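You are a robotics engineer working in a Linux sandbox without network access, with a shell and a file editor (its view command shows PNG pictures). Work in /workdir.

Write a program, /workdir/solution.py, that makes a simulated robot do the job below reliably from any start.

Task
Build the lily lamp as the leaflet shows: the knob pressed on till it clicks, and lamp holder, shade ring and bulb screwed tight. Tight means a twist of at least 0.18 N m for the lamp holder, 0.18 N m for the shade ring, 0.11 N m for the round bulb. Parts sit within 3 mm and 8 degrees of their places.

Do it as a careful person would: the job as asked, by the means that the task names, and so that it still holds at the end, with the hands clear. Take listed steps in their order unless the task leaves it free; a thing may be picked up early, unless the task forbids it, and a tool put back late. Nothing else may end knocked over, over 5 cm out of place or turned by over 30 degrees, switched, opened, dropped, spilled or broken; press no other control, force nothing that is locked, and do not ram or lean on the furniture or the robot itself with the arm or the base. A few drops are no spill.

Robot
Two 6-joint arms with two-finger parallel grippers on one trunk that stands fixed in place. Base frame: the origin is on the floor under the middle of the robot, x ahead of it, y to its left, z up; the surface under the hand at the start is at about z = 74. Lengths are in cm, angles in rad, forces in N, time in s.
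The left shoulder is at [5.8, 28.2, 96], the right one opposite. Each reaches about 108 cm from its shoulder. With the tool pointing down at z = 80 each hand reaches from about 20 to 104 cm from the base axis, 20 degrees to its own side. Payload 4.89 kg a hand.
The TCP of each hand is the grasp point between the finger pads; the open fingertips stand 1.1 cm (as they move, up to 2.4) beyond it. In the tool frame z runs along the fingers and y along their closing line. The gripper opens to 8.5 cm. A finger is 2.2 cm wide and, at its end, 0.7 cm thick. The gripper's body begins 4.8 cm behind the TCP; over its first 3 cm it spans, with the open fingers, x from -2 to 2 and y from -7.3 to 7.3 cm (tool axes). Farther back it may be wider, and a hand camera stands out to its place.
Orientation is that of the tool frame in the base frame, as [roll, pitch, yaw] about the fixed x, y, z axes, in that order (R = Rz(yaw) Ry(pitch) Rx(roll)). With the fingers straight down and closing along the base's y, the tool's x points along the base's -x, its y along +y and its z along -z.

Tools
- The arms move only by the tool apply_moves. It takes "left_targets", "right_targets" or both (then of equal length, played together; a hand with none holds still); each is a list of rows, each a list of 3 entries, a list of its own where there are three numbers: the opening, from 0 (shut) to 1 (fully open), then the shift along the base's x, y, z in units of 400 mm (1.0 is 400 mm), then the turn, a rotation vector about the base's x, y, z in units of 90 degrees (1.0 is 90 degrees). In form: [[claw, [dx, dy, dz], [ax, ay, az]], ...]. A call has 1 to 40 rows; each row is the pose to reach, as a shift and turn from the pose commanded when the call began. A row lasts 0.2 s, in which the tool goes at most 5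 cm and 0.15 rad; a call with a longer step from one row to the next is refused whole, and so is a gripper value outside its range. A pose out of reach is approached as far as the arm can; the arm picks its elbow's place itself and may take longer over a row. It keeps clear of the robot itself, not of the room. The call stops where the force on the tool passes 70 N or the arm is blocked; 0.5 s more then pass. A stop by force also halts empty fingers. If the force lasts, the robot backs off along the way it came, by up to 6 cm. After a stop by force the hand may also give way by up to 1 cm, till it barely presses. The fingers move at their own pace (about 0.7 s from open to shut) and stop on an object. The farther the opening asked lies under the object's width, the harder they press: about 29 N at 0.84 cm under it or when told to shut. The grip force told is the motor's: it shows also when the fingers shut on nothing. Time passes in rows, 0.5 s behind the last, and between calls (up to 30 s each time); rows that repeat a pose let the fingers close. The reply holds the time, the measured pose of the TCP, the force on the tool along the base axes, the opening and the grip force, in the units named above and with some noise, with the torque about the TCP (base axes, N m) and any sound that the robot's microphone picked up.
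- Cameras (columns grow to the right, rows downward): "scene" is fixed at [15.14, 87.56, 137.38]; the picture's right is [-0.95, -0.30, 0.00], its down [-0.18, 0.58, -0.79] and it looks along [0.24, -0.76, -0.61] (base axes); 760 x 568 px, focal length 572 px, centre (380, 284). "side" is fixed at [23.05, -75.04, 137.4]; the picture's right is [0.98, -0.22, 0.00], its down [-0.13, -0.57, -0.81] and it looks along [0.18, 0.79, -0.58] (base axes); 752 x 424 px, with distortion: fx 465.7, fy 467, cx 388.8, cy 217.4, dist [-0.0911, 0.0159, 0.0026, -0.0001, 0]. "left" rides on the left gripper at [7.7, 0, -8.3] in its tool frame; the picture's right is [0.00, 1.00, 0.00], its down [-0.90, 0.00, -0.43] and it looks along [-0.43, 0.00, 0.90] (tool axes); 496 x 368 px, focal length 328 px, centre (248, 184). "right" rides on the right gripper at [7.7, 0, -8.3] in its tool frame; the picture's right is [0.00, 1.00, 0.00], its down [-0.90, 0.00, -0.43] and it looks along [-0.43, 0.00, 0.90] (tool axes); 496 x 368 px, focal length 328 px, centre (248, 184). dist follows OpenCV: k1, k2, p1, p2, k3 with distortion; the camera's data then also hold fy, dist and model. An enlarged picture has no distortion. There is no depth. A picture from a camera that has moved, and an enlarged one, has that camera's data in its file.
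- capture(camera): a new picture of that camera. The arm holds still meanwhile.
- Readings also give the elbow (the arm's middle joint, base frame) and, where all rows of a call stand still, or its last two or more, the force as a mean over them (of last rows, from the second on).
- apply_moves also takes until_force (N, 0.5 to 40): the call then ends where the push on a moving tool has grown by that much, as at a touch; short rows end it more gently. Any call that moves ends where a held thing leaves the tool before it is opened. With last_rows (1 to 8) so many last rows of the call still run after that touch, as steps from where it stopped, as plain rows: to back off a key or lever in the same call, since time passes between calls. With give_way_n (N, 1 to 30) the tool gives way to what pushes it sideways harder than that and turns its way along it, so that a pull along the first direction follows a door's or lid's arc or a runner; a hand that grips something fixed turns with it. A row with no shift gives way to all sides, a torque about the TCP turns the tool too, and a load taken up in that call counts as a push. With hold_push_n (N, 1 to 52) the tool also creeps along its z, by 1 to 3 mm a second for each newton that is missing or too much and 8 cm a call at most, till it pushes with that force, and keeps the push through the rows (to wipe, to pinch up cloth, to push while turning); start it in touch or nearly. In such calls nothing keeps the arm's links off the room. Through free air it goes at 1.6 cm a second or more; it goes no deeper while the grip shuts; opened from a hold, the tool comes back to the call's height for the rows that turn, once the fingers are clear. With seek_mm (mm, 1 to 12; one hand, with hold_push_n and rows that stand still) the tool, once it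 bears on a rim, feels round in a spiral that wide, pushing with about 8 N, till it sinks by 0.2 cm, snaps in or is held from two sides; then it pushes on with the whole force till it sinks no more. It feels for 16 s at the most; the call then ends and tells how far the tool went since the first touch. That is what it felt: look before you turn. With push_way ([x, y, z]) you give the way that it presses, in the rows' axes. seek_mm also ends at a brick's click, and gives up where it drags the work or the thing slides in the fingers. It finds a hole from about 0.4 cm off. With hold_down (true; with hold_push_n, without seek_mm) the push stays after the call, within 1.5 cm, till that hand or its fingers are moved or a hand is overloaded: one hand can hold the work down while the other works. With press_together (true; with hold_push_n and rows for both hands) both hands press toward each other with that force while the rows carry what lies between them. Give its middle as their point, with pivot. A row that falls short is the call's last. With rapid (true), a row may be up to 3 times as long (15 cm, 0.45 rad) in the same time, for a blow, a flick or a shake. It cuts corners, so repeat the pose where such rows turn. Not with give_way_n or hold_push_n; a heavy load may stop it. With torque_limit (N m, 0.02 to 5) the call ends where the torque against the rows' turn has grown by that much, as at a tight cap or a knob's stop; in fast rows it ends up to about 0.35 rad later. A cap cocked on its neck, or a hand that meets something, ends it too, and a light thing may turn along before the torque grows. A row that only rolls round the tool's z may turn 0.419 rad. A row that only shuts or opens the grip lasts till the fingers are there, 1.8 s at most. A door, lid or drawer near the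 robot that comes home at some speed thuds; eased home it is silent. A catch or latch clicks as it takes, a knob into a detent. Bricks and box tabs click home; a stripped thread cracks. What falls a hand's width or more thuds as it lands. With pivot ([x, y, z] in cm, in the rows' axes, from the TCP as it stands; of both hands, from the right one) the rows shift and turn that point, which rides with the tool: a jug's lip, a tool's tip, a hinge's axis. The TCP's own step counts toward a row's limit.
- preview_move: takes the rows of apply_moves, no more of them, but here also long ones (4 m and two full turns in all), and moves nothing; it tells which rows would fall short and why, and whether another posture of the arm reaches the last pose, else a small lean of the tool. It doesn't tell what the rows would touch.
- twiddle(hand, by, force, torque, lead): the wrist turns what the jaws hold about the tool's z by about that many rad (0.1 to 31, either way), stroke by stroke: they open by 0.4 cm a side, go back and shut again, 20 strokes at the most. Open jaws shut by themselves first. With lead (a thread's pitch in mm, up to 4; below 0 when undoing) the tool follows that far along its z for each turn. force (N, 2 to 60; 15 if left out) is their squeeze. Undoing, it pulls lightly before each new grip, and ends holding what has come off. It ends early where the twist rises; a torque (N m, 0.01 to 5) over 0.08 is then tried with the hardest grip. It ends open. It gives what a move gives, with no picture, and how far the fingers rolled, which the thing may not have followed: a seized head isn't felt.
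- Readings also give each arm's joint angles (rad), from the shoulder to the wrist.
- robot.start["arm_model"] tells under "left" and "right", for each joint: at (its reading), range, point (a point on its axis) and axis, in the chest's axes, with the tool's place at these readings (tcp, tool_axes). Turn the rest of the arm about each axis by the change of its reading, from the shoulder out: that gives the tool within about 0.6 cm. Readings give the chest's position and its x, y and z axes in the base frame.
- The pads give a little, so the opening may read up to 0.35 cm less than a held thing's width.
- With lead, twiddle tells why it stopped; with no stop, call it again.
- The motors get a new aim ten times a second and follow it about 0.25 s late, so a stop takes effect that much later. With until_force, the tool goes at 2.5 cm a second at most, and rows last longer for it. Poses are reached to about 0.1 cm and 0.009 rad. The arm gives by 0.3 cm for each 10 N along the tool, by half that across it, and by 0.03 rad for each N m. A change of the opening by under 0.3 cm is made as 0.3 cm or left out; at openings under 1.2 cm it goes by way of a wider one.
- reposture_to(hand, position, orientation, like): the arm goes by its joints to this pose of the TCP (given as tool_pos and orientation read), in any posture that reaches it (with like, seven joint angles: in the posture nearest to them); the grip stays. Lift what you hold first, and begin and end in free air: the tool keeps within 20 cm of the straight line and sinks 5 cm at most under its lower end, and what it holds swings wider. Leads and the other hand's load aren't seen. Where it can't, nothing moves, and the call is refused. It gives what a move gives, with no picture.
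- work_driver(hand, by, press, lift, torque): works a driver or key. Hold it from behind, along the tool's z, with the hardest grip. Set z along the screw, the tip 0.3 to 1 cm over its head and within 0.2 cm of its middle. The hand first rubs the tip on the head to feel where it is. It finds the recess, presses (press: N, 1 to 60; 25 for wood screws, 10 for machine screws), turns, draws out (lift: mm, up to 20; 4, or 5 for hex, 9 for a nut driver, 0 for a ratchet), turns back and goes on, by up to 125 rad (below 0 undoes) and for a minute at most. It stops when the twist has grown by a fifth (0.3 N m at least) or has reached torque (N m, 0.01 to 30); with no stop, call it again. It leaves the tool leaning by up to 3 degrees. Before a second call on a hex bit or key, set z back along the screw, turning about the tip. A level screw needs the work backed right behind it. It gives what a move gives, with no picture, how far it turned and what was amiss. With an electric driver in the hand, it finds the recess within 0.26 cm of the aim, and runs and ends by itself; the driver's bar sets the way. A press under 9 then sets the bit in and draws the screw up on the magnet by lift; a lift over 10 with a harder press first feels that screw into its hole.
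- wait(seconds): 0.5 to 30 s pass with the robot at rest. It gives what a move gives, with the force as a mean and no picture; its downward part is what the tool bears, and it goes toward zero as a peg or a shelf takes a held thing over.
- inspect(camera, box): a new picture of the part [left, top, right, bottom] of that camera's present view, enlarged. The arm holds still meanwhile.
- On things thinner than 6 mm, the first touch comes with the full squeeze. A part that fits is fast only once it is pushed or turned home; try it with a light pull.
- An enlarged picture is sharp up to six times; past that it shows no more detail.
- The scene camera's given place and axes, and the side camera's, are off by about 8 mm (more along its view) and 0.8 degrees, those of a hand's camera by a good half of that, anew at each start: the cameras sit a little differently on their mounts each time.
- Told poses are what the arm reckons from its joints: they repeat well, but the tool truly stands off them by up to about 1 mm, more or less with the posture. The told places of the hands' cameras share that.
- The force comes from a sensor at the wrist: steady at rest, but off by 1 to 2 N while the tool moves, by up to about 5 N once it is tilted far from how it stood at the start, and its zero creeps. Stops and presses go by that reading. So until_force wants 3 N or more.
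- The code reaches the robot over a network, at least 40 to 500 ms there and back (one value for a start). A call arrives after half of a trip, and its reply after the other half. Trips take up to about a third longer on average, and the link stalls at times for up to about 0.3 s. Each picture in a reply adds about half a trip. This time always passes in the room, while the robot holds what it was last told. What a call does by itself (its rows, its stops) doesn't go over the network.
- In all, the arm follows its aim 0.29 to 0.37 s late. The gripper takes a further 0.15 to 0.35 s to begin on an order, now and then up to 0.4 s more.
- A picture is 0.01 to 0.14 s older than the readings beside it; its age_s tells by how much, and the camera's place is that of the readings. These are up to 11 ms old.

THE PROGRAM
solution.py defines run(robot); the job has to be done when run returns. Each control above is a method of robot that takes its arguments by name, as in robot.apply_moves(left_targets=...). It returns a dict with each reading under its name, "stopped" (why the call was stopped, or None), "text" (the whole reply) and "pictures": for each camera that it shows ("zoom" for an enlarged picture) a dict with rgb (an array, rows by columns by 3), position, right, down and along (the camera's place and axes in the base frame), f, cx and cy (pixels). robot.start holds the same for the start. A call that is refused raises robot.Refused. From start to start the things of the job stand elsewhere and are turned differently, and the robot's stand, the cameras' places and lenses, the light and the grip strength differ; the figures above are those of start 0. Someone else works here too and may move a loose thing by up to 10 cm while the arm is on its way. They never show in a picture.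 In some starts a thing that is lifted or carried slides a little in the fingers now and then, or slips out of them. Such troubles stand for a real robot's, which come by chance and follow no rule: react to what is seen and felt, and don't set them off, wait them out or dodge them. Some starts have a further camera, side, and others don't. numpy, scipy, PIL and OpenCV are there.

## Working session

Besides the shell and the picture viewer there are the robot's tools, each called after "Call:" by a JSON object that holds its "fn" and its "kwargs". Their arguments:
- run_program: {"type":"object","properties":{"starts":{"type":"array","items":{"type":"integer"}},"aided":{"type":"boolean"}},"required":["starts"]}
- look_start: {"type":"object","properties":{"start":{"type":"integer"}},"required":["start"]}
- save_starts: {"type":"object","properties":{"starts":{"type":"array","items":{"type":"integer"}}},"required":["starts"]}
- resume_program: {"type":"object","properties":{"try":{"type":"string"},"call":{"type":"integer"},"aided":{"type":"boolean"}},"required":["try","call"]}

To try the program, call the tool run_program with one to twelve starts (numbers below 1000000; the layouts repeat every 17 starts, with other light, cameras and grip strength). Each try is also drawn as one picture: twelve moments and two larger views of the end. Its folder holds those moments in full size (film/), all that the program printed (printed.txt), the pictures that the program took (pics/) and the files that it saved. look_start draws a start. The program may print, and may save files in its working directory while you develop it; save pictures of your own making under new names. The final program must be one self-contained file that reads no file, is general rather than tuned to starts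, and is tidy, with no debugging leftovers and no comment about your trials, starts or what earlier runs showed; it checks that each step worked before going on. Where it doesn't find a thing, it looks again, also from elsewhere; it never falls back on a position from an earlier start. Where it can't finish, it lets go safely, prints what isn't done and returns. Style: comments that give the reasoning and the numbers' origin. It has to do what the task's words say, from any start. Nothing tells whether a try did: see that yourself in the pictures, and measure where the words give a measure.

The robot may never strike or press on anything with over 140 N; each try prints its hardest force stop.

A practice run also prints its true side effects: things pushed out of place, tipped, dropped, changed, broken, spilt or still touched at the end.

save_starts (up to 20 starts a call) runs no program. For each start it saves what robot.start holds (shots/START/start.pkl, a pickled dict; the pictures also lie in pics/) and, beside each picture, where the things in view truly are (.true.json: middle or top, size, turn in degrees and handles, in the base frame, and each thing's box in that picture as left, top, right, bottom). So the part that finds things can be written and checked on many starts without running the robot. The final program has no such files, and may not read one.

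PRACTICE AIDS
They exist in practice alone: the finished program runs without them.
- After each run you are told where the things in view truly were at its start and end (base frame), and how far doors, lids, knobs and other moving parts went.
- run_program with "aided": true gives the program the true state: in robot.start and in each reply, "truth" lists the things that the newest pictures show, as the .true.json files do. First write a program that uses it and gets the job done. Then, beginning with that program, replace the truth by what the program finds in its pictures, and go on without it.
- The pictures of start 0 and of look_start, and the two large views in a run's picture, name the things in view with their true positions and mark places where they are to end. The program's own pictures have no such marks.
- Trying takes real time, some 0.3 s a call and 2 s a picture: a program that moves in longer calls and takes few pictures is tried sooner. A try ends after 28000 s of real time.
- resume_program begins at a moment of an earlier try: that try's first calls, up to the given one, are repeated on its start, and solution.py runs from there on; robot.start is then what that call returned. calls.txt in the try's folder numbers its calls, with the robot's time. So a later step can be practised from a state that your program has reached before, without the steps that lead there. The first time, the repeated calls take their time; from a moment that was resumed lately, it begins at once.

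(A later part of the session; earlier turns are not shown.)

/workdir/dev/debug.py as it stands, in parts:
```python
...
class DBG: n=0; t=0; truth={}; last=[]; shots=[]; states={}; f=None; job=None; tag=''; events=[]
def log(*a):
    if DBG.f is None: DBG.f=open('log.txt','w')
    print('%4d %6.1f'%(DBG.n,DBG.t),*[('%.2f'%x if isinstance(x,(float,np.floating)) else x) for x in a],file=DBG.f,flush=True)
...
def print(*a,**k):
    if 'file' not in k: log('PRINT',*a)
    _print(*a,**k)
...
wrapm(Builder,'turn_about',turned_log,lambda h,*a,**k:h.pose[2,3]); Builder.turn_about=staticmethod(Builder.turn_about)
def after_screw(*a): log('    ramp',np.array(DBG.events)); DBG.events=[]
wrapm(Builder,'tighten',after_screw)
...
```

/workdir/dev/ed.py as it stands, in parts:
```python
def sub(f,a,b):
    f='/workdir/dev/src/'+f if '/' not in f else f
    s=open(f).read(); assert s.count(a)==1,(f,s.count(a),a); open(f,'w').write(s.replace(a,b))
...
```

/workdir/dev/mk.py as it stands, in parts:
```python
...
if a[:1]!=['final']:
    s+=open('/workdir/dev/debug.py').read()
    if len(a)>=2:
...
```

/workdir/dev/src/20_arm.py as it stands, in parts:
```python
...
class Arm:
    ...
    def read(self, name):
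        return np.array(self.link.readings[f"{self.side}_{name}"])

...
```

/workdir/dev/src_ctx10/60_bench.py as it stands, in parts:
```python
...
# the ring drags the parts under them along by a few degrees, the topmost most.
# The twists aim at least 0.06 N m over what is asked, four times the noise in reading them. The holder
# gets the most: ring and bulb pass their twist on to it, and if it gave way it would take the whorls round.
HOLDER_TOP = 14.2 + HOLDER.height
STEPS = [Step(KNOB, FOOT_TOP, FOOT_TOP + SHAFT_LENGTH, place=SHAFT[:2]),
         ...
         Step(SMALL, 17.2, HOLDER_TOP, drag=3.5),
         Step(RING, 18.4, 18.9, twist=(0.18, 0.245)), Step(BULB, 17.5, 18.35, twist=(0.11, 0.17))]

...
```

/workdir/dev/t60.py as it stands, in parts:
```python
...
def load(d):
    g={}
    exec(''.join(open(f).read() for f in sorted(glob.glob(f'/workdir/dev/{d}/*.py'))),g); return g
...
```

```bash
cd /workdir; for r in 038_start102 038_start105 038_start104 035_start81 032_start71; do echo "# $r"; grep -E "ramp|turn (True|False)" runs/$r/log.txt | grep -B1 "ramp" | cut -c1-210 | grep -v "^--"; done; grep -rn "crack" runs/*/log.txt runs/*/printed.txt 2>/dev/null | head
```

```text
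# 038_start102
 516 1371.5     turn True roll 0.45 z 19.00 18.94 F [-0.5 -0.4 -0.1] M [ 0.02 -0.12 -0.05] gap 2.81
 551 1407.5     ramp [0.15 0.15 0.15 0.17 0.18 0.2  0.17 0.18 0.2  0.23 0.22 0.23 0.26 0.27 0.26 0.3  0.3  0.34 0.33 0.35 0.33 0.31 0.28 0.24 0.25]
 671 1728.5     turn True roll 1.86 z 21.09 20.94 F [-0.2  0.2 -0.5] M [ 0.05 -0.06 -0.05] gap 4.20
 698 1758.5     ramp [0.13 0.12 0.18 0.16 0.15 0.08 0.09 0.16 0.16 0.21 0.2  0.23 0.3  0.26 0.26 0.3  0.33]
 769 1959.6     turn True roll -0.57 z 23.49 23.41 F [ 0.9  0.7 -0.5] M [-0.13  0.17 -0.11] gap 4.00
 785 1978.2     ramp [0.1  0.13 0.15 0.18 0.18 0.17]
# 038_start105
 339  959.8     turn True roll 0.46 z 19.01 18.95 F [-1.1  0.6  0.6] M [-0.02 -0.07 -0.13] gap 2.81
 375 1002.5     ramp [0.08 0.09 0.09 0.11 0.13 0.12 0.13 0.16 0.16 0.15 0.21 0.22 0.23 0.22 0.21 0.18 0.16 0.19 0.22 0.25 0.26 0.27 0.29 0.31 0.31 0.32]
 539 1474.6     turn True roll 2.04 z 21.07 20.92 F [ 0.2 -0.1  1.3] M [ 0.01  0.06 -0.21] gap 4.09
 556 1498.1     ramp [0.12 0.18 0.19 0.21 0.23 0.23 0.28]
 603 1634.9     turn True roll -0.57 z 23.51 23.40 F [ 0.1 -0.1  1.7] M [ 0.05  0.06 -0.16] gap 4.03
 618 1654.9     ramp [0.1  0.11 0.14 0.14 0.15]
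# 038_start104
 348 1017.0     turn True roll 0.48 z 18.93 18.88 F [-0.1  0.2  1.9] M [-0.07 -0.04 -0.06] gap 2.81
 379 1054.2     ramp [0.16 0.15 0.17 0.17 0.21 0.2  0.19 0.23 0.24 0.24 0.28 0.29 0.32 0.26 0.34 0.35 0.38 0.37 0.39 0.4  0.41]
 520 1460.7     turn True roll 1.88 z 21.03 20.89 F [-0.4 -0.2  1.5] M [-0.02 -0.01 -0.03] gap 4.10
 537 1483.9     ramp [0.16 0.17 0.24 0.25 0.3  0.34 0.34]
 610 1706.9     turn True roll -0.61 z 23.56 23.46 F [-0.5  0.8  1.9] M [-0.08 -0.12 -0.08] gap 3.98
 624 1725.8     ramp [0.24 0.26 0.26 0.26]
# 035_start81
 337  894.0     turn True roll 0.47 z 19.00 18.94 F [0.  0.  1.1] M [ 0.05  0.   -0.12] gap 2.75
 364  922.6     ramp [0.11 0.14 0.13 0.12 0.16 0.16 0.16 0.21 0.23 0.21 0.24 0.27 0.27 0.27 0.34 0.3  0.39]
 501 1294.5     turn True roll 1.87 z 21.14 20.99 F [-0.1 -0.1  1.7] M [ 0.04 -0.02 -0.11] gap 4.20
 520 1317.5     ramp [0.1  0.11 0.13 0.2  0.17 0.15 0.26 0.26 0.32]
 591 1518.8     turn True roll -0.68 z 23.60 23.51 F [ 1.5 -0.3  0.4] M [ 0.04  0.15 -0.14] gap 4.05
 608 1537.6     ramp [0.09 0.1  0.11 0.13 0.14 0.15 0.14]
# 032_start71
 339  953.6     turn True roll 0.55 z 19.02 18.94 F [ 0.4 -0.1  0.2] M [ 0.01 -0.02 -0.11] gap 2.77
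 371  991.4     ramp [0.14 0.14 0.15 0.15 0.2  0.17 0.21 0.24 0.22 0.26 0.29 0.3  0.31 0.35 0.36 0.36 0.33 0.3  0.32 0.28 0.24 0.32]
 532 1472.9     turn True roll 1.85 z 21.09 20.94 F [ 0.9 -0.2  0.5] M [ 0.05  0.06 -0.12] gap 4.07
 550 1497.3     ramp [0.14 0.12 0.18 0.15 0.19 0.22 0.25 0.27]
 598 1643.8     turn True roll -0.54 z 23.57 23.46 F [ 0.1 -0.9  0.2] M [ 0.11  0.06 -0.14] gap 4.03
 614 1663.8     ramp [0.12 0.14 0.13 0.14 0.15 0.17]
```

```bash
cd /workdir; cat > /tmp/e.py <<'E'
exec(open('/workdir/dev/ed.py').read())
sub('60_bench.py','''# The twists aim at least 0.06 N m over what is asked, four times the noise in reading them. The holder
# gets the most: ring and bulb pass their twist on to it, and if it gave way it would take the whorls round.
''','''# The twists aim 0.08 N m over what is asked: what a free thread takes, and twice the noise in reading them.
# The holder gets more: ring and bulb pass their twist on to it, and if it gave way it would take the whorls round.
''')
sub('60_bench.py','twist=(0.18, 0.245)','twist=(0.18, 0.26)')
sub('60_bench.py','twist=(0.11, 0.17)','twist=(0.11, 0.19)')
sub('/workdir/dev/debug.py',"def after_screw(*a): log('    ramp',np.array(DBG.events)); DBG.events=[]","def after_screw(r,*a): log('    ramp',np.array(DBG.events),'peak',r); DBG.events=[]")
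sub('/workdir/dev/summ.py',"""'ramps',[ '%.2f/%d'%(np.mean([float(x) for x in m.split()[-3:]]),len(m.split())) for m in re.findall(r'ramp \\[([^\\]]*)\\]','\\n'.join(L)) if m.strip()])""","""'peaks',*[ '%s/%d'%(p,len(m.split())) for m,p in re.findall(r'ramp \\[([^\\]]*)\\] peak (\\S+)','\\n'.join(L))])""")
E
python /tmp/e.py; python dev/mk.py
```

```text
(no output)
```

Call:
{"fn": "run_program", "kwargs": {"starts": [108,109,110,111,112,113,114,115,116,117], "aided": true}}

```text
start 108: the program ran to its end; ended at 1978 s after 762 calls; force stops 0; side effects: none; picture: runs/041_start108/film.png
truly, at the start (base frame, cm): lamp foot middle [74.0, 5.0, 82.4], turned -90.0 degrees; stem sleeve middle [58.6, -6.8, 76.3], turned 51.0 degrees; stem leaf middle [58.2, 46.9, 76.3], turned 5.0 degrees; stem sleeve middle [61.7, 37.1, 76.3], turned 156.0 degrees; stem leaf middle [56.1, 25.5, 76.2], turned -162.0 degrees; stem sleeve middle [50.7, 8.9, 75.1], turned 84.0 degrees; green star calyx middle [81.5, 18.0, 75.5], turned -90.0 degrees; large petal whorl middle [76.0, 36.5, 76.8], turned -90.0 degrees; medium petal whorl middle [78.0, -13.5, 77.1], turned -90.0 degrees; small petal whorl middle [75.6, -34.1, 77.3], turned 83.0 degrees; lamp holder middle [65.5, -12.2, 77.3], turned 142.0 degrees; shade ring middle [58.8, 6.5, 75.5], turned -109.0 degrees; round bulb middle [57.9, -27.0, 76.5], turned -74.0 degrees; dimmer knob middle [52.1, -23.4, 74.8], turned -179.0 degrees; lamp work board middle [71.0, 5.0, 75.2], turned -90.0 degrees
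truly, at the end (base frame, cm): lamp foot middle [74.0, 5.0, 82.4], turned -91.0 degrees; stem sleeve middle [74.0, 5.1, 78.5], turned 45.0 degrees; stem leaf middle [75.4, 1.2, 85.2], turned -70.0 degrees; stem sleeve middle [74.0, 5.0, 82.5], turned 126.0 degrees; stem leaf middle [72.7, 8.8, 81.2], turned 110.0 degrees; stem sleeve middle [74.1, 5.0, 86.5], turned -73.0 degrees; green star calyx middle [74.0, 4.5, 88.5], turned -91.0 degrees; large petal whorl middle [74.0, 5.0, 91.5], turned -91.0 degrees; medium petal whorl middle [74.0, 5.0, 93.1], turned -61.0 degrees; small petal whorl middle [74.0, 5.0, 94.5], turned 88.0 degrees; lamp holder middle [74.0, 5.0, 91.5], turned -101.0 degrees; shade ring middle [74.0, 5.0, 93.9], turned -130.0 degrees; round bulb middle [74.0, 5.0, 95.7], turned 57.0 degrees; dimmer knob middle [71.4, 1.6, 77.9], turned -168.0 degrees
Step 3: the leaf doesn't sit right.
Step 5: the leaf doesn't sit right.
The lamp is built.

start 109: the program ran to its end; ended at 1544 s after 614 calls; force stops 0; side effects: none; picture: runs/041_start109/film.png
truly, at the start (base frame, cm): lamp foot middle [53.2, 6.4, 82.4], turned -89.0 degrees; stem sleeve middle [35.7, 16.1, 76.3], turned 128.0 degrees; stem leaf middle [33.4, 49.1, 76.2], turned 71.0 degrees; stem sleeve middle [41.9, 42.5, 76.3], turned -40.0 degrees; stem leaf middle [36.2, 30.5, 76.2], turned -89.0 degrees; stem sleeve middle [41.7, 35.5, 76.3], turned 67.0 degrees; green star calyx middle [60.4, 19.5, 75.5], turned -89.0 degrees; large petal whorl middle [54.6, 37.9, 76.8], turned -89.0 degrees; medium petal whorl middle [57.5, -12.1, 77.1], turned -89.0 degrees; small petal whorl middle [45.1, -33.5, 77.3], turned -98.0 degrees; lamp holder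 middle [47.4, 19.6, 77.3], turned -54.0 degrees; shade ring middle [35.1, 9.6, 75.5], turned 131.0 degrees; round bulb middle [46.3, -17.6, 76.5], turned 38.0 degrees; dimmer knob middle [44.5, -8.3, 75.7], turned -161.0 degrees; lily lamp leaflet middle [82.1, 11.9, 87.3], turned -88.0 degrees; lamp work board middle [50.2, 6.3, 75.2], turned -89.0 degrees
truly, at the end (base frame, cm): lamp foot middle [53.2, 6.4, 82.4], turned -90.0 degrees; stem sleeve middle [53.2, 6.4, 78.5], turned 127.0 degrees; stem leaf middle [54.7, 2.5, 85.2], turned -69.0 degrees; stem sleeve middle [53.2, 6.3, 86.5], turned -85.0 degrees; stem leaf middle [51.8, 10.2, 81.2], turned 111.0 degrees; stem sleeve middle [53.2, 6.3, 82.5], turned 66.0 degrees; green star calyx middle [53.2, 5.9, 88.5], turned -90.0 degrees; large petal whorl middle [53.2, 6.4, 91.5], turned -152.0 degrees; medium petal whorl middle [53.2, 6.3, 93.1], turned -62.0 degrees; small petal whorl middle [53.1, 6.4, 94.5], turned -93.0 degrees; lamp holder middle [53.2, 6.4, 91.5], turned 86.0 degrees; shade ring middle [53.2, 6.4, 93.9], turned 39.0 degrees; round bulb middle [53.2, 6.4, 95.7], turned -89.0 degrees; dimmer knob middle [50.6, 2.9, 77.9], turned -160.0 degrees; white lead middle [61.7, -59.5, 74.3]; red lead middle [61.7, -44.5, 74.3]
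The lamp is built.

start 110: the program ran to its end; ended at 1858 s after 709 calls; force stops 0; side effects: none; picture: runs/041_start110/film.png
truly, at the start (base frame, cm): lamp foot middle [49.0, 0.0, 82.4], turned -90.0 degrees; stem sleeve middle [39.4, 24.7, 76.3], turned 96.0 degrees; stem leaf middle [35.2, 40.5, 76.2], turned 56.0 degrees; stem sleeve middle [38.9, 18.5, 76.3], turned 167.0 degrees; stem leaf middle [32.5, 24.4, 76.2], turned -90.0 degrees; stem sleeve middle [34.5, 12.9, 76.3], turned 95.0 degrees; green star calyx middle [56.5, 13.0, 75.5], turned -90.0 degrees; large petal whorl middle [53.0, 32.2, 76.8], turned -94.0 degrees; medium petal whorl middle [53.0, -18.5, 77.1], turned -90.0 degrees; small petal whorl middle [39.0, -42.5, 77.3], turned 24.0 degrees; lamp holder middle [36.6, -14.4, 77.3], turned -76.0 degrees; shade ring middle [28.8, -28.9, 75.5], turned 88.0 degrees; round bulb middle [36.5, 3.7, 76.5], turned 9.0 degrees; dimmer knob middle [27.1, 21.8, 74.8], turned 66.0 degrees; red plug middle [67.6, -50.9, 74.7], turned -90.0 degrees; lily lamp leaflet middle [74.9, 5.5, 87.3], turned -88.0 degrees
truly, at the end (base frame, cm): lamp foot middle [49.3, 0.1, 82.4], turned -101.0 degrees; stem sleeve middle [49.3, 0.1, 82.5], turned 72.0 degrees; stem leaf middle [49.9, -3.9, 85.2], turned -81.0 degrees; stem sleeve middle [49.3, 0.1, 86.5], turned 140.0 degrees; stem leaf middle [48.6, 4.2, 81.2], turned 99.0 degrees; stem sleeve middle [49.3, 0.1, 78.5], turned 85.0 degrees; green star calyx middle [49.2, -0.4, 88.5], turned -101.0 degrees; large petal whorl middle [49.4, 0.1, 91.5], turned -161.0 degrees; medium petal whorl middle [49.3, 0.1, 93.1], turned -72.0 degrees; small petal whorl middle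 [49.2, 0.1, 94.5], turned 79.0 degrees; lamp holder middle [49.3, 0.1, 91.5], turned 22.0 degrees; shade ring middle [49.3, 0.1, 93.9], turned 103.0 degrees; round bulb middle [49.3, 0.1, 95.7], turned -54.0 degrees; dimmer knob middle [46.1, -2.7, 77.9], turned -35.0 degrees; red lead middle [56.7, -54.5, 74.3]; white lead middle [56.7, -69.5, 74.3]
Step 2: the fingers didn't get the sleeve.
The lamp is built.

start 111: the program ran to its end; ended at 1690 s after 625 calls; force stops 0; side effects: none; picture: runs/041_start111/film.png
truly, at the start (base frame, cm): lamp foot middle [59.0, 0.0, 82.4], turned -90.0 degrees; stem sleeve middle [35.4, 9.6, 75.1], turned 95.0 degrees; stem leaf middle [42.3, 35.8, 76.2], turned 24.0 degrees; stem sleeve middle [37.1, -5.1, 75.4], turned -164.0 degrees; stem leaf middle [41.0, 22.1, 76.2], turned 163.0 degrees; stem sleeve middle [46.2, -3.2, 76.3], turned -5.0 degrees; green star calyx middle [66.5, 13.0, 75.5], turned -90.0 degrees; large petal whorl middle [61.0, 31.5, 76.8], turned -90.0 degrees; medium petal whorl middle [63.0, -18.5, 77.1], turned -90.0 degrees; small petal whorl middle [45.9, -39.8, 77.3], turned 128.0 degrees; lamp holder middle [45.6, 3.2, 77.3], turned -159.0 degrees; shade ring middle [46.4, 14.5, 75.5], turned -80.0 degrees; round bulb middle [50.7, -21.0, 76.5], turned -13.0 degrees; dimmer knob middle [49.4, 20.8, 75.7], turned 21.0 degrees; lily lamp leaflet middle [87.5, 8.0, 87.3], turned -96.0 degrees; lamp work board middle [56.0, 0.0, 75.2], turned -90.0 degrees
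truly, at the end (base frame, cm): lamp foot middle [59.1, 0.0, 82.4], turned -91.0 degrees; stem sleeve middle [59.1, 0.1, 86.5], turned -2.0 degrees; stem leaf middle [60.5, -3.8, 85.2], turned -70.0 degrees; stem sleeve middle [59.1, 0.1, 78.5], turned 180.0 degrees; stem leaf middle [57.7, 3.9, 81.2], turned 109.0 degrees; stem sleeve middle [59.1, 0.0, 82.5], turned -6.0 degrees; green star calyx middle [59.0, -0.5, 88.5], turned -91.0 degrees; large petal whorl middle [59.1, 0.0, 91.5], turned -155.0 degrees; medium petal whorl middle [59.0, 0.1, 93.1], turned -62.0 degrees; small petal whorl middle [59.0, 0.1, 94.5], turned 148.0 degrees; lamp holder middle [59.1, 0.0, 91.5], turned -20.0 degrees; shade ring middle [59.1, 0.0, 93.9], turned 177.0 degrees; round bulb middle [59.1, 0.0, 95.7], turned 94.0 degrees; dimmer knob middle [56.4, -3.3, 77.9], turned 7.0 degrees
The lamp is built.

start 112: the program ran to its end; ended at 1724 s after 639 calls; force stops 0; side effects: none; picture: runs/041_start112/film.png
truly, at the start (base frame, cm): lamp foot middle [49.0, 8.3, 82.4], turned -90.0 degrees; stem sleeve middle [25.4, 25.1, 75.1], turned 75.0 degrees; stem leaf middle [35.0, 43.6, 76.2], turned 114.0 degrees; stem sleeve middle [37.8, 9.7, 76.3], turned 3.0 degrees; stem leaf middle [30.8, 33.8, 76.2], turned 177.0 degrees; stem sleeve middle [26.3, 7.2, 75.1], turned 92.0 degrees; green star calyx middle [56.5, 21.3, 75.5], turned -90.0 degrees; large petal whorl middle [51.0, 39.8, 76.8], turned -90.0 degrees; medium petal whorl middle [53.0, -10.2, 77.1], turned -90.0 degrees; small petal whorl middle [43.0, -26.2, 77.3], turned -90.0 degrees; lamp holder middle [40.4, -9.5, 77.3], turned 78.0 degrees; shade ring middle [30.5, -18.8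, 75.5], turned -153.0 degrees; round bulb middle [32.4, -26.9, 76.5], turned -19.0 degrees; dimmer knob middle [38.2, 18.4, 75.7], turned -175.0 degrees; red plug middle [67.6, -40.9, 74.7], turned -90.0 degrees; lily lamp leaflet middle [75.4, 20.3, 87.3], turned -89.0 degrees
truly, at the end (base frame, cm): lamp foot middle [49.1, 8.3, 82.4], turned -93.0 degrees; stem sleeve middle [49.1, 8.3, 82.5], turned -157.0 degrees; stem leaf middle [47.9, 12.2, 81.2], turned 108.0 degrees; stem sleeve middle [49.2, 8.3, 78.5], turned 16.0 degrees; stem leaf middle [50.4, 4.5, 85.2], turned -72.0 degrees; stem sleeve middle [49.1, 8.3, 86.5], turned -64.0 degrees; green star calyx middle [49.1, 7.8, 88.5], turned -92.0 degrees; large petal whorl middle [49.2, 8.3, 91.5], turned -152.0 degrees; medium petal whorl middle [49.1, 8.3, 93.1], turned -62.0 degrees; small petal whorl middle [49.2, 8.3, 94.5], turned -32.0 degrees; lamp holder middle [49.1, 8.3, 91.5], turned -79.0 degrees; shade ring middle [49.1, 8.3, 93.9], turned -77.0 degrees; round bulb middle [49.1, 8.3, 95.7], turned 159.0 degrees; dimmer knob middle [46.4, 5.0, 77.9], turned 171.0 degrees; white lead middle [56.7, -59.5, 74.3]; red lead middle [56.7, -44.5, 74.3]
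The lamp is built.

start 113: the program ran to its end; ended at 1738 s after 620 calls; force stops 0; side effects: none; picture: runs/041_start113/film.png
truly, at the start (base frame, cm): lamp foot middle [44.2, -0.1, 82.4], turned -3.0 degrees; stem sleeve middle [38.0, 9.6, 76.3], turned 134.0 degrees; stem leaf middle [31.5, 40.1, 76.2], turned 85.0 degrees; stem sleeve middle [40.5, -15.0, 76.3], turned -6.0 degrees; stem leaf middle [32.5, 24.5, 76.2], turned -90.0 degrees; stem sleeve middle [33.1, 5.1, 76.3], turned 162.0 degrees; green star calyx middle [56.5, 13.0, 75.5], turned -90.0 degrees; large petal whorl middle [51.0, 31.5, 76.8], turned -90.0 degrees; medium petal whorl middle [53.0, -18.5, 77.1], turned -90.0 degrees; small petal whorl middle [38.7, -36.4, 77.3], turned -13.0 degrees; lamp holder middle [28.8, -4.3, 77.3], turned 133.0 degrees; shade ring middle [29.0, -12.4, 75.5], turned 51.0 degrees; round bulb middle [51.1, -34.1, 76.5], turned -167.0 degrees; dimmer knob middle [27.4, 8.9, 75.2], turned 162.0 degrees; lamp work board middle [46.0, 0.0, 75.2], turned -90.0 degrees; lily lamp leaflet middle [78.7, -0.5, 87.3], turned -84.0 degrees
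truly, at the end (base frame, cm): lamp foot middle [44.2, 0.0, 82.4], turned -4.0 degrees; stem sleeve middle [44.3, -0.1, 86.5], turned 127.0 degrees; stem leaf middle [48.2, 1.0, 85.2], turned 16.0 degrees; stem sleeve middle [44.3, 0.0, 82.5], turned 9.0 degrees; stem leaf middle [40.3, -1.2, 81.2], turned -164.0 degrees; stem sleeve middle [44.3, 0.0, 78.5], turned 158.0 degrees; green star calyx middle [44.4, -0.5, 88.5], turned -77.0 degrees; large petal whorl middle [44.2, -0.1, 91.6], turned -125.0 degrees; medium petal whorl middle [44.2, 0.0, 93.1], turned -94.0 degrees; small petal whorl middle [44.1, 0.0, 94.5], turned 56.0 degrees; lamp holder middle [44.2, 0.0, 91.5], turned -54.0 degrees; shade ring middle [44.2, 0.0, 93.9], turned -55.0 degrees; round bulb middle [44.2, 0.0, 95.7], turned 119.0 degrees; dimmer knob middle [47.4, -2.9, 77.9], turned -178.0 degrees; red lead middle [56.7, -54.5, 74.3]; white lead middle [56.7, -69.5, 74.3]
The lamp is built.

start 114: the program ran to its end; ended at 1615 s after 611 calls; force stops 0; side effects: none; picture: runs/041_start114/film.png
truly, at the start (base frame, cm): lamp foot middle [53.6, 11.0, 82.4], turned -90.0 degrees; stem sleeve middle [31.0, 8.2, 75.1], turned -93.0 degrees; stem leaf middle [39.0, 54.4, 75.1], turned -167.0 degrees; stem sleeve middle [52.1, 24.5, 76.3], turned 66.0 degrees; stem leaf middle [33.6, 19.7, 76.2], turned -81.0 degrees; stem sleeve middle [41.3, 14.8, 76.3], turned -71.0 degrees; green star calyx middle [61.0, 24.0, 75.5], turned -90.0 degrees; large petal whorl middle [55.4, 42.5, 76.8], turned -90.0 degrees; medium petal whorl middle [57.7, -7.5, 77.1], turned -90.0 degrees; small petal whorl middle [44.4, -32.8, 77.2], turned 22.0 degrees; lamp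 holder middle [41.5, 22.3, 77.3], turned -103.0 degrees; shade ring middle [41.2, 4.7, 75.5], turned -33.0 degrees; round bulb middle [39.1, -19.5, 76.5], turned 36.0 degrees; dimmer knob middle [42.9, 29.2, 75.7], turned 27.0 degrees; lamp work board middle [50.6, 11.0, 75.2], turned -90.0 degrees; lily lamp leaflet middle [82.2, 12.6, 87.3], turned -98.0 degrees
truly, at the end (base frame, cm): lamp foot middle [53.6, 10.9, 82.4], turned -90.0 degrees; stem sleeve middle [53.6, 10.9, 86.5], turned 88.0 degrees; stem leaf middle [55.0, 7.1, 85.2], turned -71.0 degrees; stem sleeve middle [53.6, 10.9, 78.5], turned 47.0 degrees; stem leaf middle [52.3, 14.7, 81.2], turned 109.0 degrees; stem sleeve middle [53.6, 10.9, 82.5], turned -71.0 degrees; green star calyx middle [53.6, 10.4, 88.5], turned -87.0 degrees; large petal whorl middle [53.6, 10.9, 91.5], turned -151.0 degrees; medium petal whorl middle [53.6, 10.9, 93.1], turned -61.0 degrees; small petal whorl middle [53.7, 10.9, 94.5], turned 89.0 degrees; lamp holder middle [53.6, 10.9, 91.5], turned 46.0 degrees; shade ring middle [53.6, 10.9, 93.9], turned -56.0 degrees; round bulb middle [53.6, 10.9, 95.7], turned -127.0 degrees; dimmer knob middle [51.0, 7.5, 77.9], turned -4.0 degrees; white lead middle [61.7, -59.5, 74.3]; red lead middle [61.7, -44.5, 74.3]
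The lamp is built.

start 115: the program ran to its end; ended at 2051 s after 719 calls; force stops 0; side effects: none; picture: runs/041_start115/film.png
truly, at the start (base frame, cm): lamp foot middle [44.0, 5.0, 82.4], turned -90.0 degrees; stem sleeve middle [25.4, 9.9, 76.3], turned 24.0 degrees; stem leaf middle [29.0, 43.9, 76.2], turned 126.0 degrees; stem sleeve middle [42.4, 22.4, 76.3], turned -153.0 degrees; stem leaf middle [25.3, 25.2, 75.8], turned -3.0 degrees; stem sleeve middle [30.2, 34.6, 76.3], turned -101.0 degrees; green star calyx middle [51.5, 18.0, 75.5], turned -90.0 degrees; large petal whorl middle [46.0, 36.5, 76.8], turned -90.0 degrees; medium petal whorl middle [48.0, -13.5, 77.1], turned -90.0 degrees; small petal whorl middle [44.5, -32.7, 77.3], turned -2.0 degrees; lamp holder middle [31.3, -10.2, 77.3], turned 93.0 degrees; shade ring middle [24.2, -26.7, 75.5], turned 27.0 degrees; round bulb middle [26.9, -3.8, 76.5], turned -17.0 degrees; dimmer knob middle [37.6, -6.0, 75.7], turned 176.0 degrees; lily lamp leaflet middle [69.8, 3.2, 87.3], turned -89.0 degrees; lamp work board middle [41.0, 5.0, 75.2], turned -90.0 degrees
truly, at the end (base frame, cm): lamp foot middle [44.0, 5.0, 82.4], turned -91.0 degrees; stem sleeve middle [44.0, 5.0, 78.5], turned 21.0 degrees; stem leaf middle [45.3, 1.2, 85.2], turned -71.0 degrees; stem sleeve middle [44.0, 5.0, 82.5], turned -157.0 degrees; stem leaf middle [42.6, 8.8, 81.2], turned 110.0 degrees; stem sleeve middle [44.0, 5.0, 86.5], turned -135.0 degrees; green star calyx middle [44.0, 4.6, 88.5], turned -91.0 degrees; large petal whorl middle [44.0, 5.0, 91.5], turned -153.0 degrees; medium petal whorl middle [44.0, 5.0, 93.1], turned -63.0 degrees; small petal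 whorl middle [43.9, 5.0, 94.5], turned 27.0 degrees; lamp holder middle [44.0, 5.0, 91.5], turned -61.0 degrees; shade ring middle [44.0, 5.0, 93.9], turned 30.0 degrees; round bulb middle [44.0, 5.0, 95.7], turned -84.0 degrees; dimmer knob middle [41.4, 1.7, 77.9], turned 127.0 degrees; white lead middle [51.7, -64.5, 74.3]; red lead middle [51.7, -49.5, 74.3]
Step 3: the hand touched something on its way to the leaf.
The lamp is built.

start 116: the program ran to its end; ended at 1712 s after 642 calls; force stops 0; side effects: none; picture: runs/041_start116/film.png
truly, at the start (base frame, cm): lamp foot middle [49.0, 10.0, 82.4], turned -90.0 degrees; stem sleeve middle [26.0, 7.0, 75.1], turned 96.0 degrees; stem leaf middle [32.5, 46.4, 76.2], turned -90.0 degrees; stem sleeve middle [28.7, -4.2, 76.3], turned 7.0 degrees; stem leaf middle [31.8, 33.0, 76.2], turned 135.0 degrees; stem sleeve middle [38.5, 46.6, 76.3], turned -106.0 degrees; green star calyx middle [56.5, 23.0, 75.5], turned -90.0 degrees; large petal whorl middle [51.0, 41.5, 76.8], turned -90.0 degrees; medium petal whorl middle [53.0, -8.5, 77.1], turned -90.0 degrees; small petal whorl middle [35.7, -26.0, 77.3], turned -171.0 degrees; lamp holder middle [28.8, 18.2, 77.3], turned 104.0 degrees; shade ring middle [27.5, -12.6, 75.2], turned 159.0 degrees; round bulb middle [51.8, -27.1, 76.5], turned -147.0 degrees; dimmer knob middle [37.4, 5.9, 75.7], turned 89.0 degrees; lily lamp leaflet middle [75.5, 3.9, 87.3], turned -93.0 degrees; lamp work board middle [46.0, 10.0, 75.2], turned -90.0 degrees
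truly, at the end (base frame, cm): lamp foot middle [49.0, 10.1, 82.4], turned -90.0 degrees; stem sleeve middle [49.0, 10.1, 86.5], turned -166.0 degrees; stem leaf middle [50.3, 6.2, 85.2], turned -71.0 degrees; stem sleeve middle [49.0, 10.1, 78.5], turned 7.0 degrees; stem leaf middle [47.7, 13.9, 81.2], turned 109.0 degrees; stem sleeve middle [49.0, 10.0, 82.5], turned -139.0 degrees; green star calyx middle [49.0, 9.5, 88.5], turned -92.0 degrees; large petal whorl middle [49.0, 10.0, 91.5], turned -152.0 degrees; medium petal whorl middle [48.9, 10.0, 93.1], turned -62.0 degrees; small petal whorl middle [49.1, 10.0, 94.5], turned -152.0 degrees; lamp holder middle [49.0, 10.1, 91.5], turned -139.0 degrees; shade ring middle [49.0, 10.1, 93.9], turned -74.0 degrees; round bulb middle [49.0, 10.1, 95.7], turned 88.0 degrees; dimmer knob middle [46.3, 6.7, 77.9], turned 87.0 degrees; white lead middle [56.7, -59.5, 74.3]; red lead middle [56.7, -44.5, 74.3]
The lamp is built.

start 117: the program ran to its end; ended at 1610 s after 634 calls; force stops 0; side effects: none; picture: runs/041_start117/film.png
truly, at the start (base frame, cm): lamp foot middle [44.0, 10.0, 82.4], turned -90.0 degrees; stem sleeve middle [33.6, 19.8, 76.3], turned -162.0 degrees; stem leaf middle [27.2, 49.8, 76.2], turned 45.0 degrees; stem sleeve middle [24.0, 7.3, 76.3], turned 154.0 degrees; stem leaf middle [28.2, 33.2, 76.2], turned 127.0 degrees; stem sleeve middle [30.7, 8.3, 76.3], turned 11.0 degrees; green star calyx middle [51.5, 23.0, 75.5], turned -90.0 degrees; large petal whorl middle [46.0, 41.5, 76.8], turned -90.0 degrees; medium petal whorl middle [48.0, -8.5, 77.1], turned -90.0 degrees; small petal whorl middle [44.1, -26.9, 77.3], turned -172.0 degrees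; lamp holder middle [25.9, 13.2, 77.3], turned 171.0 degrees; shade ring middle [22.6, -17.6, 75.2], turned 76.0 degrees; round bulb middle [28.9, -23.9, 76.5], turned -120.0 degrees; dimmer knob middle [35.7, -5.1, 75.7], turned -14.0 degrees; lily lamp leaflet middle [72.2, 8.0, 87.3], turned -99.0 degrees; lamp work board middle [41.0, 10.0, 75.2], turned -90.0 degrees
truly, at the end (base frame, cm): lamp foot middle [44.1, 10.1, 82.4], turned -91.0 degrees; stem sleeve middle [44.1, 10.1, 78.5], turned -166.0 degrees; stem leaf middle [45.4, 6.2, 85.2], turned -71.0 degrees; stem sleeve middle [44.1, 10.0, 86.5], turned 133.0 degrees; stem leaf middle [42.8, 13.9, 81.2], turned 109.0 degrees; stem sleeve middle [44.1, 10.0, 82.5], turned 9.0 degrees; green star calyx middle [44.1, 9.5, 88.5], turned -91.0 degrees; large petal whorl middle [44.0, 10.1, 91.5], turned -153.0 degrees; medium petal whorl middle [44.0, 10.0, 93.1], turned -63.0 degrees; small petal whorl middle [44.2, 10.1, 94.5], turned -154.0 degrees; lamp holder middle [44.1, 10.1, 91.5], turned 18.0 degrees; shade ring middle [44.1, 10.1, 93.9], turned 84.0 degrees; round bulb middle [44.1, 10.1, 95.7], turned 164.0 degrees; dimmer knob middle [41.4, 6.7, 77.9], turned -14.0 degrees; white lead middle [51.7, -59.5, 74.3]; red lead middle [51.7, -44.5, 74.3]
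The lamp is built.
```

```bash
cd /workdir; python dev/summ.py 041 | cut -c1-200
```

```text
# 041_start108 layout 6  762 1977.2 EN seeks 1 aside 1 press 1 peaks 0.36/22 0.28/10 0.20/4
     183  486.1 PRINT Step 3: the leaf doesn't sit right.
     312  816.6 PRINT Step 5: the leaf doesn't sit right.
    foot -91.0 calyx 0 whorls 0 0 -1 z [77.9, 91.5, 93.9, 95.7]
# 041_start109 layout 7  614 1543.8 EN seeks 2 aside 1 press 1 peaks 0.35/21 0.30/11 0.24/14
    foot -90.0 calyx 0 whorls -2 -2 -3 z [77.9, 91.5, 93.9, 95.7]
# 041_start110 layout 8  709 1857.2 EN seeks 1 aside 2 press 1 peaks 0.35/26 0.28/7 0.19/8
     150  402.3 PRINT Step 2: the fingers didn't get the sleeve.
    foot -101.0 calyx 0 whorls 0 -1 0 z [77.9, 91.5, 93.9, 95.7]
# 041_start111 layout 9  625 1690.0 EN seeks 0 aside 1 press 1 peaks 0.34/21 0.28/8 0.20/8
    foot -91.0 calyx 0 whorls -4 -1 -1 z [77.9, 91.5, 93.9, 95.7]
# 041_start112 layout 10  639 1723.7 EN seeks 0 aside 3 press 0 peaks 0.35/19 0.29/10 0.20/8
    foot -93.0 calyx 1 whorls 1 1 1 z [77.9, 91.5, 93.9, 95.7]
# 041_start113 layout 11  620 1737.2 EN seeks 0 aside 2 press 1 peaks 0.36/19 0.27/8 0.19/6
    foot -4.0 calyx -1 whorls -1 0 0 z [77.9, 91.5, 93.9, 95.7]
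# 041_start114 layout 12  611 1614.8 EN seeks 0 aside 2 press 0 peaks 0.34/19 0.28/9 0.20/6
    foot -90.0 calyx 3 whorls -1 -1 -1 z [77.9, 91.5, 93.9, 95.7]
# 041_start115 layout 13  719 2050.5 EN seeks 3 aside 3 press 1 peaks 0.35/14 0.26/9 0.20/8
     175  506.4 PRINT Step 3: the hand touched something on its way to the leaf.
    foot -91.0 calyx 0 whorls -2 -2 -2 z [77.9, 91.5, 93.9, 95.7]
# 041_start116 layout 14  642 1711.2 EN seeks 0 aside 2 press 1 peaks 0.35/24 0.27/10 0.19/6
    foot -90.0 calyx -2 whorls -2 -2 -2 z [77.9, 91.5, 93.9, 95.7]
# 041_start117 layout 15  634 1609.4 EN seeks 1 aside 2 press 1 peaks 0.37/19 0.26/11 0.20/7
    foot -91.0 calyx 0 whorls -2 -2 -3 z [77.9, 91.5, 93.9, 95.7]
```

```bash
cd /workdir; python - <<'E'
import pickle
d=pickle.load(open('runs/041_start110/dbg.pkl','rb')); last=None
for s in d['shots']:
    for t in s['truth']:
        if t['name']=='lamp foot' and (t['yaw'],tuple(t['centre']))!=last: last=(t['yaw'],tuple(t['centre'])); print(s['n'],s['tag'],last)
E
awk '/== mount 7/{p=1} /== mount 9/{p=0} p' runs/041_start110/log.txt | cut -c1-230 | head -60
```

```text
3 find_workplace (-90.0, (49.0, 0.0, 82.4))
452 lamp_views (-99.0, (49.2, -0.1, 82.4))
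607 lamp_views (-99.0, (49.2, 0.0, 82.4))
702 lamp_views (-101.0, (49.3, 0.1, 82.4))
 360  949.7 == mount 7 lamp holder
 365  965.4     fit_lamp n 555 worth 0.76
 365  965.4   sight right moved [ 0.01 -0.15] 0.00 err [ 0.03 -0.12  0.  ] tilt 0/0 yawerr 0.2
 365  965.4   take lamp holder right [ 36.63 -14.51  77.36] lean 0 0 cost 0.38
 368  971.9     fit take worth 0.77 shift [0.01 0.02 0.  ] turn [-0.02  0.01  0.11]
 368  971.9     colour 0.97
 371  983.8   took gap 2.77
 376 1000.7     fit_load worth 0.73
 376 1000.7   load moved [ 0.03 -0.02  0.03] [ 0.21 -0.07 -0.33] old err [ 0.14 -0.02  0.14] tilt 0/0 new err [0.16 0.01 0.11] tilt 1/0
 377 1000.7     fit_lamp n 124 worth 0.70
 377 1000.7   aim moved [-0.    0.03] 0.00 err [ 0.03 -0.09  0.  ] tilt 0/0 yawerr 0.2
 379 1006.0     feel False [-2.44  3.5   0.4 ] bottom [ 0.05  0.   15.2 ] F [-0.7  0.2 -0.6] 
 380 1008.6     feel True [-1.2  4.   0.1] bottom [ 0.11  0.08 14.74] F [-0.4  0.9 -0.5] 
 381 1017.4     turn False roll 2.75 z 19.29 19.17 F [1.6 1.6 3.3] M [-0.02 -0.07  0.02] gap 2.77
 382 1020.0     feel True [0.8 9.  0.1] bottom [-0.11 -0.   14.62] F [-2.7 -1.7 -3.1] 
 384 1023.2 == screw
 390 1044.1     turn False roll 2.75 z 18.92 18.85 F [-1.3  6.4  4. ] M [ 0.19 -0.1   0.02] gap 2.77
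 397 1064.8     turn False roll 2.74 z 19.01 18.90 F [3.2 4.3 3.6] M [ 0.15 -0.22  0.03] gap 2.77
 404 1085.4     turn False roll 2.75 z 18.95 18.87 F [ 1.4 -5.3  3.1] M [-0.06 -0.23  0.  ] gap 2.77
 411 1104.1     turn True roll 0.45 z 19.01 19.00 F [ 1.8 -1.2 -1.1] M [ 0.15 -0.11 -0.06] gap 2.77
 447 1144.5     ramp [0.07 0.06 0.06 0.07 0.1  0.08 0.09 0.1  0.11 0.13 0.14 0.16 0.16 0.17 0.17 0.19 0.19 0.2  0.24 0.28 0.28 0.3  0.32 0.32 0.34 0.38] peak 0.35
 454 1158.8     fit find_threaded worth 0.63 shift [ 0.26 -0.09 -0.06] turn [-0.09  0.44  2.79]
 454 1158.8     colour 0.83
 454 1158.8   threaded err [ 0.09 -0.08 -0.  ] tilt 0/0
 454 1158.8   confirm seen err [ 0.09 -0.08 -0.  ] tilt 0/0 SEAT err [-0.17  0.01  0.06] tilt 0/0
 454 1158.8 == mount 8 large whorl
 459 1174.8     fit_lamp n 1145 worth 0.69
 459 1174.8   sight left moved [0.16 0.09] -8.91 err [-0.01  0.1   0.  ] tilt 0/0 yawerr 0.2
 459 1174.8   take large whorl left [53.03 32.18 76.7 ] lean 0 0 cost 0.58
 462 1181.9     fit take worth 0.79 shift [-0.02 -0.   -0.  ] turn [-0.02  0.01  0.07]
 462 1181.9     colour 0.83
 465 1194.7   took gap 4.07
 470 1209.7     fit_load worth 0.54
 470 1209.7   load moved [ 0.01 -0.02  0.01] [-0.11  0.51 -0.08] old err [0.03 0.01 0.06] tilt 0/0 yawerr 0.3 new err [ 0.02 -0.01  0.05] tilt 1/0 yawerr 0.4
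 471 1209.7     fit_lamp n 96 worth 0.71
 471 1209.7   aim moved [ 0.01 -0.03] 0.00 err [-0.01  0.07  0.  ] tilt 0/0 yawerr 0.2
 473 1217.2     feel False [-2.54  3.5   0.4 ] bottom [ 0.03  0.02 19.62] F [0.1 0.1 0.3] 
 474 1220.8     feel False [-1.2  3.5  0.1] bottom [ 0.03 -0.01 18.44] F [0.1 0.3 0.2] 
 475 1223.5     feel False [-3.14 10.    0.4 ] bottom [ 0.05 -0.02 15.28] F [0.7 0.  0.4] 
 476 1226.0     feel True [-1.18  4.    0.1 ] bottom [ 0.05 -0.02 14.79] F [0.4 0.4 0.6] 
 482 1236.7     fit find_threaded worth 0.68 shift [0.01 0.03 0.04] turn [-0.05 -0.05  0.04]
 482 1236.7     colour 0.82
 482 1236.7   threaded err [ 0.   -0.    0.04] tilt 0/0 yawerr 0.3
 482 1236.7   confirm seen err [ 0.   -0.    0.04] tilt 0/0 yawerr 0.3 SEAT err [-0.01 -0.03  0.  ] tilt 0/0 yawerr 0.2
```

```bash
cd /workdir; for r in 041_start108 038_start100 038_start101 038_start102; do echo "# $r"; grep -B19 "leaf doesn't sit right" runs/$r/log.txt | grep -E "take leaf|load moved|feel|seek|threaded err|fit find_thr" | cut -c1-190; done
```

```text
# 041_start108
 160  425.1   take leaf left [56.12 25.51 76.15] lean 30 30 cost 1.68
 171  459.0   load moved [-0.04 -0.   -0.03] [0.45 0.09 0.12] old err [-0.03 -0.04  0.  ] tilt 0/0 yawerr 0.5 new err [ 0.   -0.05  0.05] tilt 0/0 yawerr 0.2
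 174  464.0     feel False [-2.59  3.5   0.4 ] bottom [ 0.02  0.   15.44] F [ 0.9  0.  -0.1] 
 175  467.3     feel False [-1.17  3.5   0.1 ] bottom [ 0.02 -0.02 14.29] F [ 0.3 -0.3  0.8] 
 176  472.7     feel False [-8.79 10.    0.4 ] bottom [ 0.   -0.02  5.46] F [1.  0.3 0.3] 
 177  475.3     feel True [-1.16  4.    0.1 ] bottom [ 0.05 -0.02  5.01] F [1.1 0.6 0.7] 
 183  486.1     fit find_threaded worth 0.76 shift [0.35 0.19 0.01] turn [-0.12  0.66 -4.85]
 183  486.1   threaded err [-0.01  0.04  0.01] tilt 1/0 yawerr 0.3
 289  756.1   threaded err [ 0.01 -0.04 -0.07] tilt 1/0
 289  756.1   take leaf left [58.23 46.95 76.15] lean 0 0 cost 0.69
 300  790.3   load moved [ 0.1  -0.   -0.21] [-0.39 -0.76 -0.97] old err [-0.55 -0.31 -0.09] tilt 0/0 yawerr -8.9 new err [-0.53 -0.19  0.17] tilt 1/0 yawerr -8.0
 303  796.3     feel False [-2.72  3.5   0.4 ] bottom [ 0.07 -0.04 15.5 ] F [-0.3  0.4 -0.5] 
 304  800.0     feel False [-1.23  3.5   0.1 ] bottom [ 0.07 -0.03 14.26] F [0.2 1.1 0.1] 
 305  803.4     feel False [-4.76 10.    0.4 ] bottom [ 0.01 -0.02  9.51] F [0.5 0.2 0.3] 
 306  805.9     feel True [-1.21  4.    0.1 ] bottom [0.02 0.   9.09] F [0.2 0.8 1.6] 
 312  816.6     fit find_threaded worth 0.72 shift [ 0.52  0.18 -0.03] turn [ 0.46 -0.4   7.73]
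 312  816.6   threaded err [ 0.06 -0.05 -0.03] tilt 1/0 yawerr -0.1
# 038_start100
 326  869.4   threaded err [ 0.05 -0.03  0.05] tilt 1/0
 326  869.4   take leaf left [28.27 33.22 76.15] lean 30 30 cost 1.67
 337  901.9   load moved [-0.01 -0.   -0.01] [ 0.   -0.39 -0.05] old err [ 0.03 -0.02  0.08] tilt 0/0 yawerr 0.4 new err [ 0.03 -0.03  0.05] tilt 0/0 yawerr 0.5
 340  906.7     feel False [-2.47  3.5   0.4 ] bottom [ 0.05  0.03 15.5 ] F [-0.5 -0.3 -0.2] 
 341  910.3     feel False [-1.23  3.5   0.1 ] bottom [ 0.07  0.02 14.28] F [ 0.6  0.3 -1. ] 
 342  915.6     feel False [-8.78 10.    0.4 ] bottom [0.03 0.02 5.48] F [ 0.2  0.  -0.9] 
 343  918.1     feel True [-1.18  4.    0.1 ] bottom [0.04 0.03 4.99] F [ 0.1 -0.4 -0.9] 
 349  929.0     fit find_threaded worth 0.76 shift [-0.3  -0.2  -0.04] turn [-0.37  0.34  5.41]
 349  929.0   threaded err [ 0.01 -0.04 -0.04] tilt 1/0 yawerr -0.5
# 038_start101
 166  448.4   take leaf left [29.26 26.08 76.15] lean 30 30 cost 1.67
 177  484.3   load moved [-0.08 -0.   -0.06] [-4.79 -0.3   8.51] old err [-0.71 -0.2  -0.05] tilt 1/1 yawerr 9.6 new err [-0.01 -0.09 -0.06] tilt 1/1 yawerr -0.2
 180  491.0     feel False [-2.55  3.5   0.4 ] bottom [ 0.05 -0.01 15.48] F [-0.1 -1.2  0.8] 
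 181  494.0     feel True [-1.21  3.5   0.1 ] bottom [ 0.04 -0.01 14.72] F [-0.5 -0.9  0.4] 
 182  506.9     seek None [4] bottom [0.03 0.   6.98] F [ 0.  -0.9  0.6] : [[1.0, 0.0, 0.0], [0.0, 1.0, 0.0], [0.0, 0.0, 1.0]]
 186  517.6   load moved [ 0. -0.  0.] [-0.12  1.12  0.22] old err [-0.02 -0.11  0.  ] tilt 0/0 yawerr 1.0 new err [-0.   -0.11  0.08] tilt 1/0 yawerr 0.7
 187  520.5     feel False [-1.49 10.    0.4 ] bottom [-0.02  0.04  5.51] F [-2.1 -0.1  0.6] 
 188  523.4     feel True [-1.21  4.    0.1 ] bottom [-0.01  0.06  4.91] F [-0.4 -0.8  1.3] 
 194  535.0     fit find_threaded worth 0.81 shift [ 0.39  0.14 -0.04] turn [-0.31  0.53 -4.92]
 194  535.0   threaded err [ 0.02  0.04 -0.04] tilt 1/0 yawerr 0.4
# 038_start102
 290  753.8   take leaf left [26.63 34.08 75.25] lean 50 50 cost 3.93
 301  791.1   load moved [-0.02  0.01 -0.02] [ 2.93 -1.61  3.08] old err [-0.07 -0.05  0.48] tilt 0/7 yawerr -1.1 new err [-0.05 -0.09  0.16] tilt 4/7 yawerr -0.9
 304  797.6     feel False [-2.59  3.5   0.4 ] bottom [ 0.04 -0.07 15.49] F [ 0.9 -0.4 -0.1] 
 305  800.5     feel True [-1.22  3.5   0.1 ] bottom [ 0.02 -0.09 14.68] F [ 1.4 -0.7 -0.9] 
 306  817.5     seek None [4] bottom [-0.14  0.23  8.89] F [ 0.2 -1.2 -0.2] stopped in row 3 (left hand): it sank and bears again, or is held from two sides; the commanded pose is now the me
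 310  827.5   load moved [0.05 0.   0.04] [ 1.27  2.18 -0.95] old err [-0.14 -0.12 -0.18] tilt 0/1 yawerr -1.1 new err [ 0.01 -0.06 -0.13] tilt 2/1 yawerr 0.6
 311  830.1     feel True [-0.6  4.   0.1] bottom [-0.06  0.25  8.9 ] F [ 0.9 -0.8 -0.3] 
 317  843.0     fit find_threaded worth 0.71 shift [0.21 0.45 0.06] turn [0.74 0.07 5.53]
 317  843.0   threaded err [ 0.02 -0.    0.06] tilt 1/0 yawerr 0.5
```

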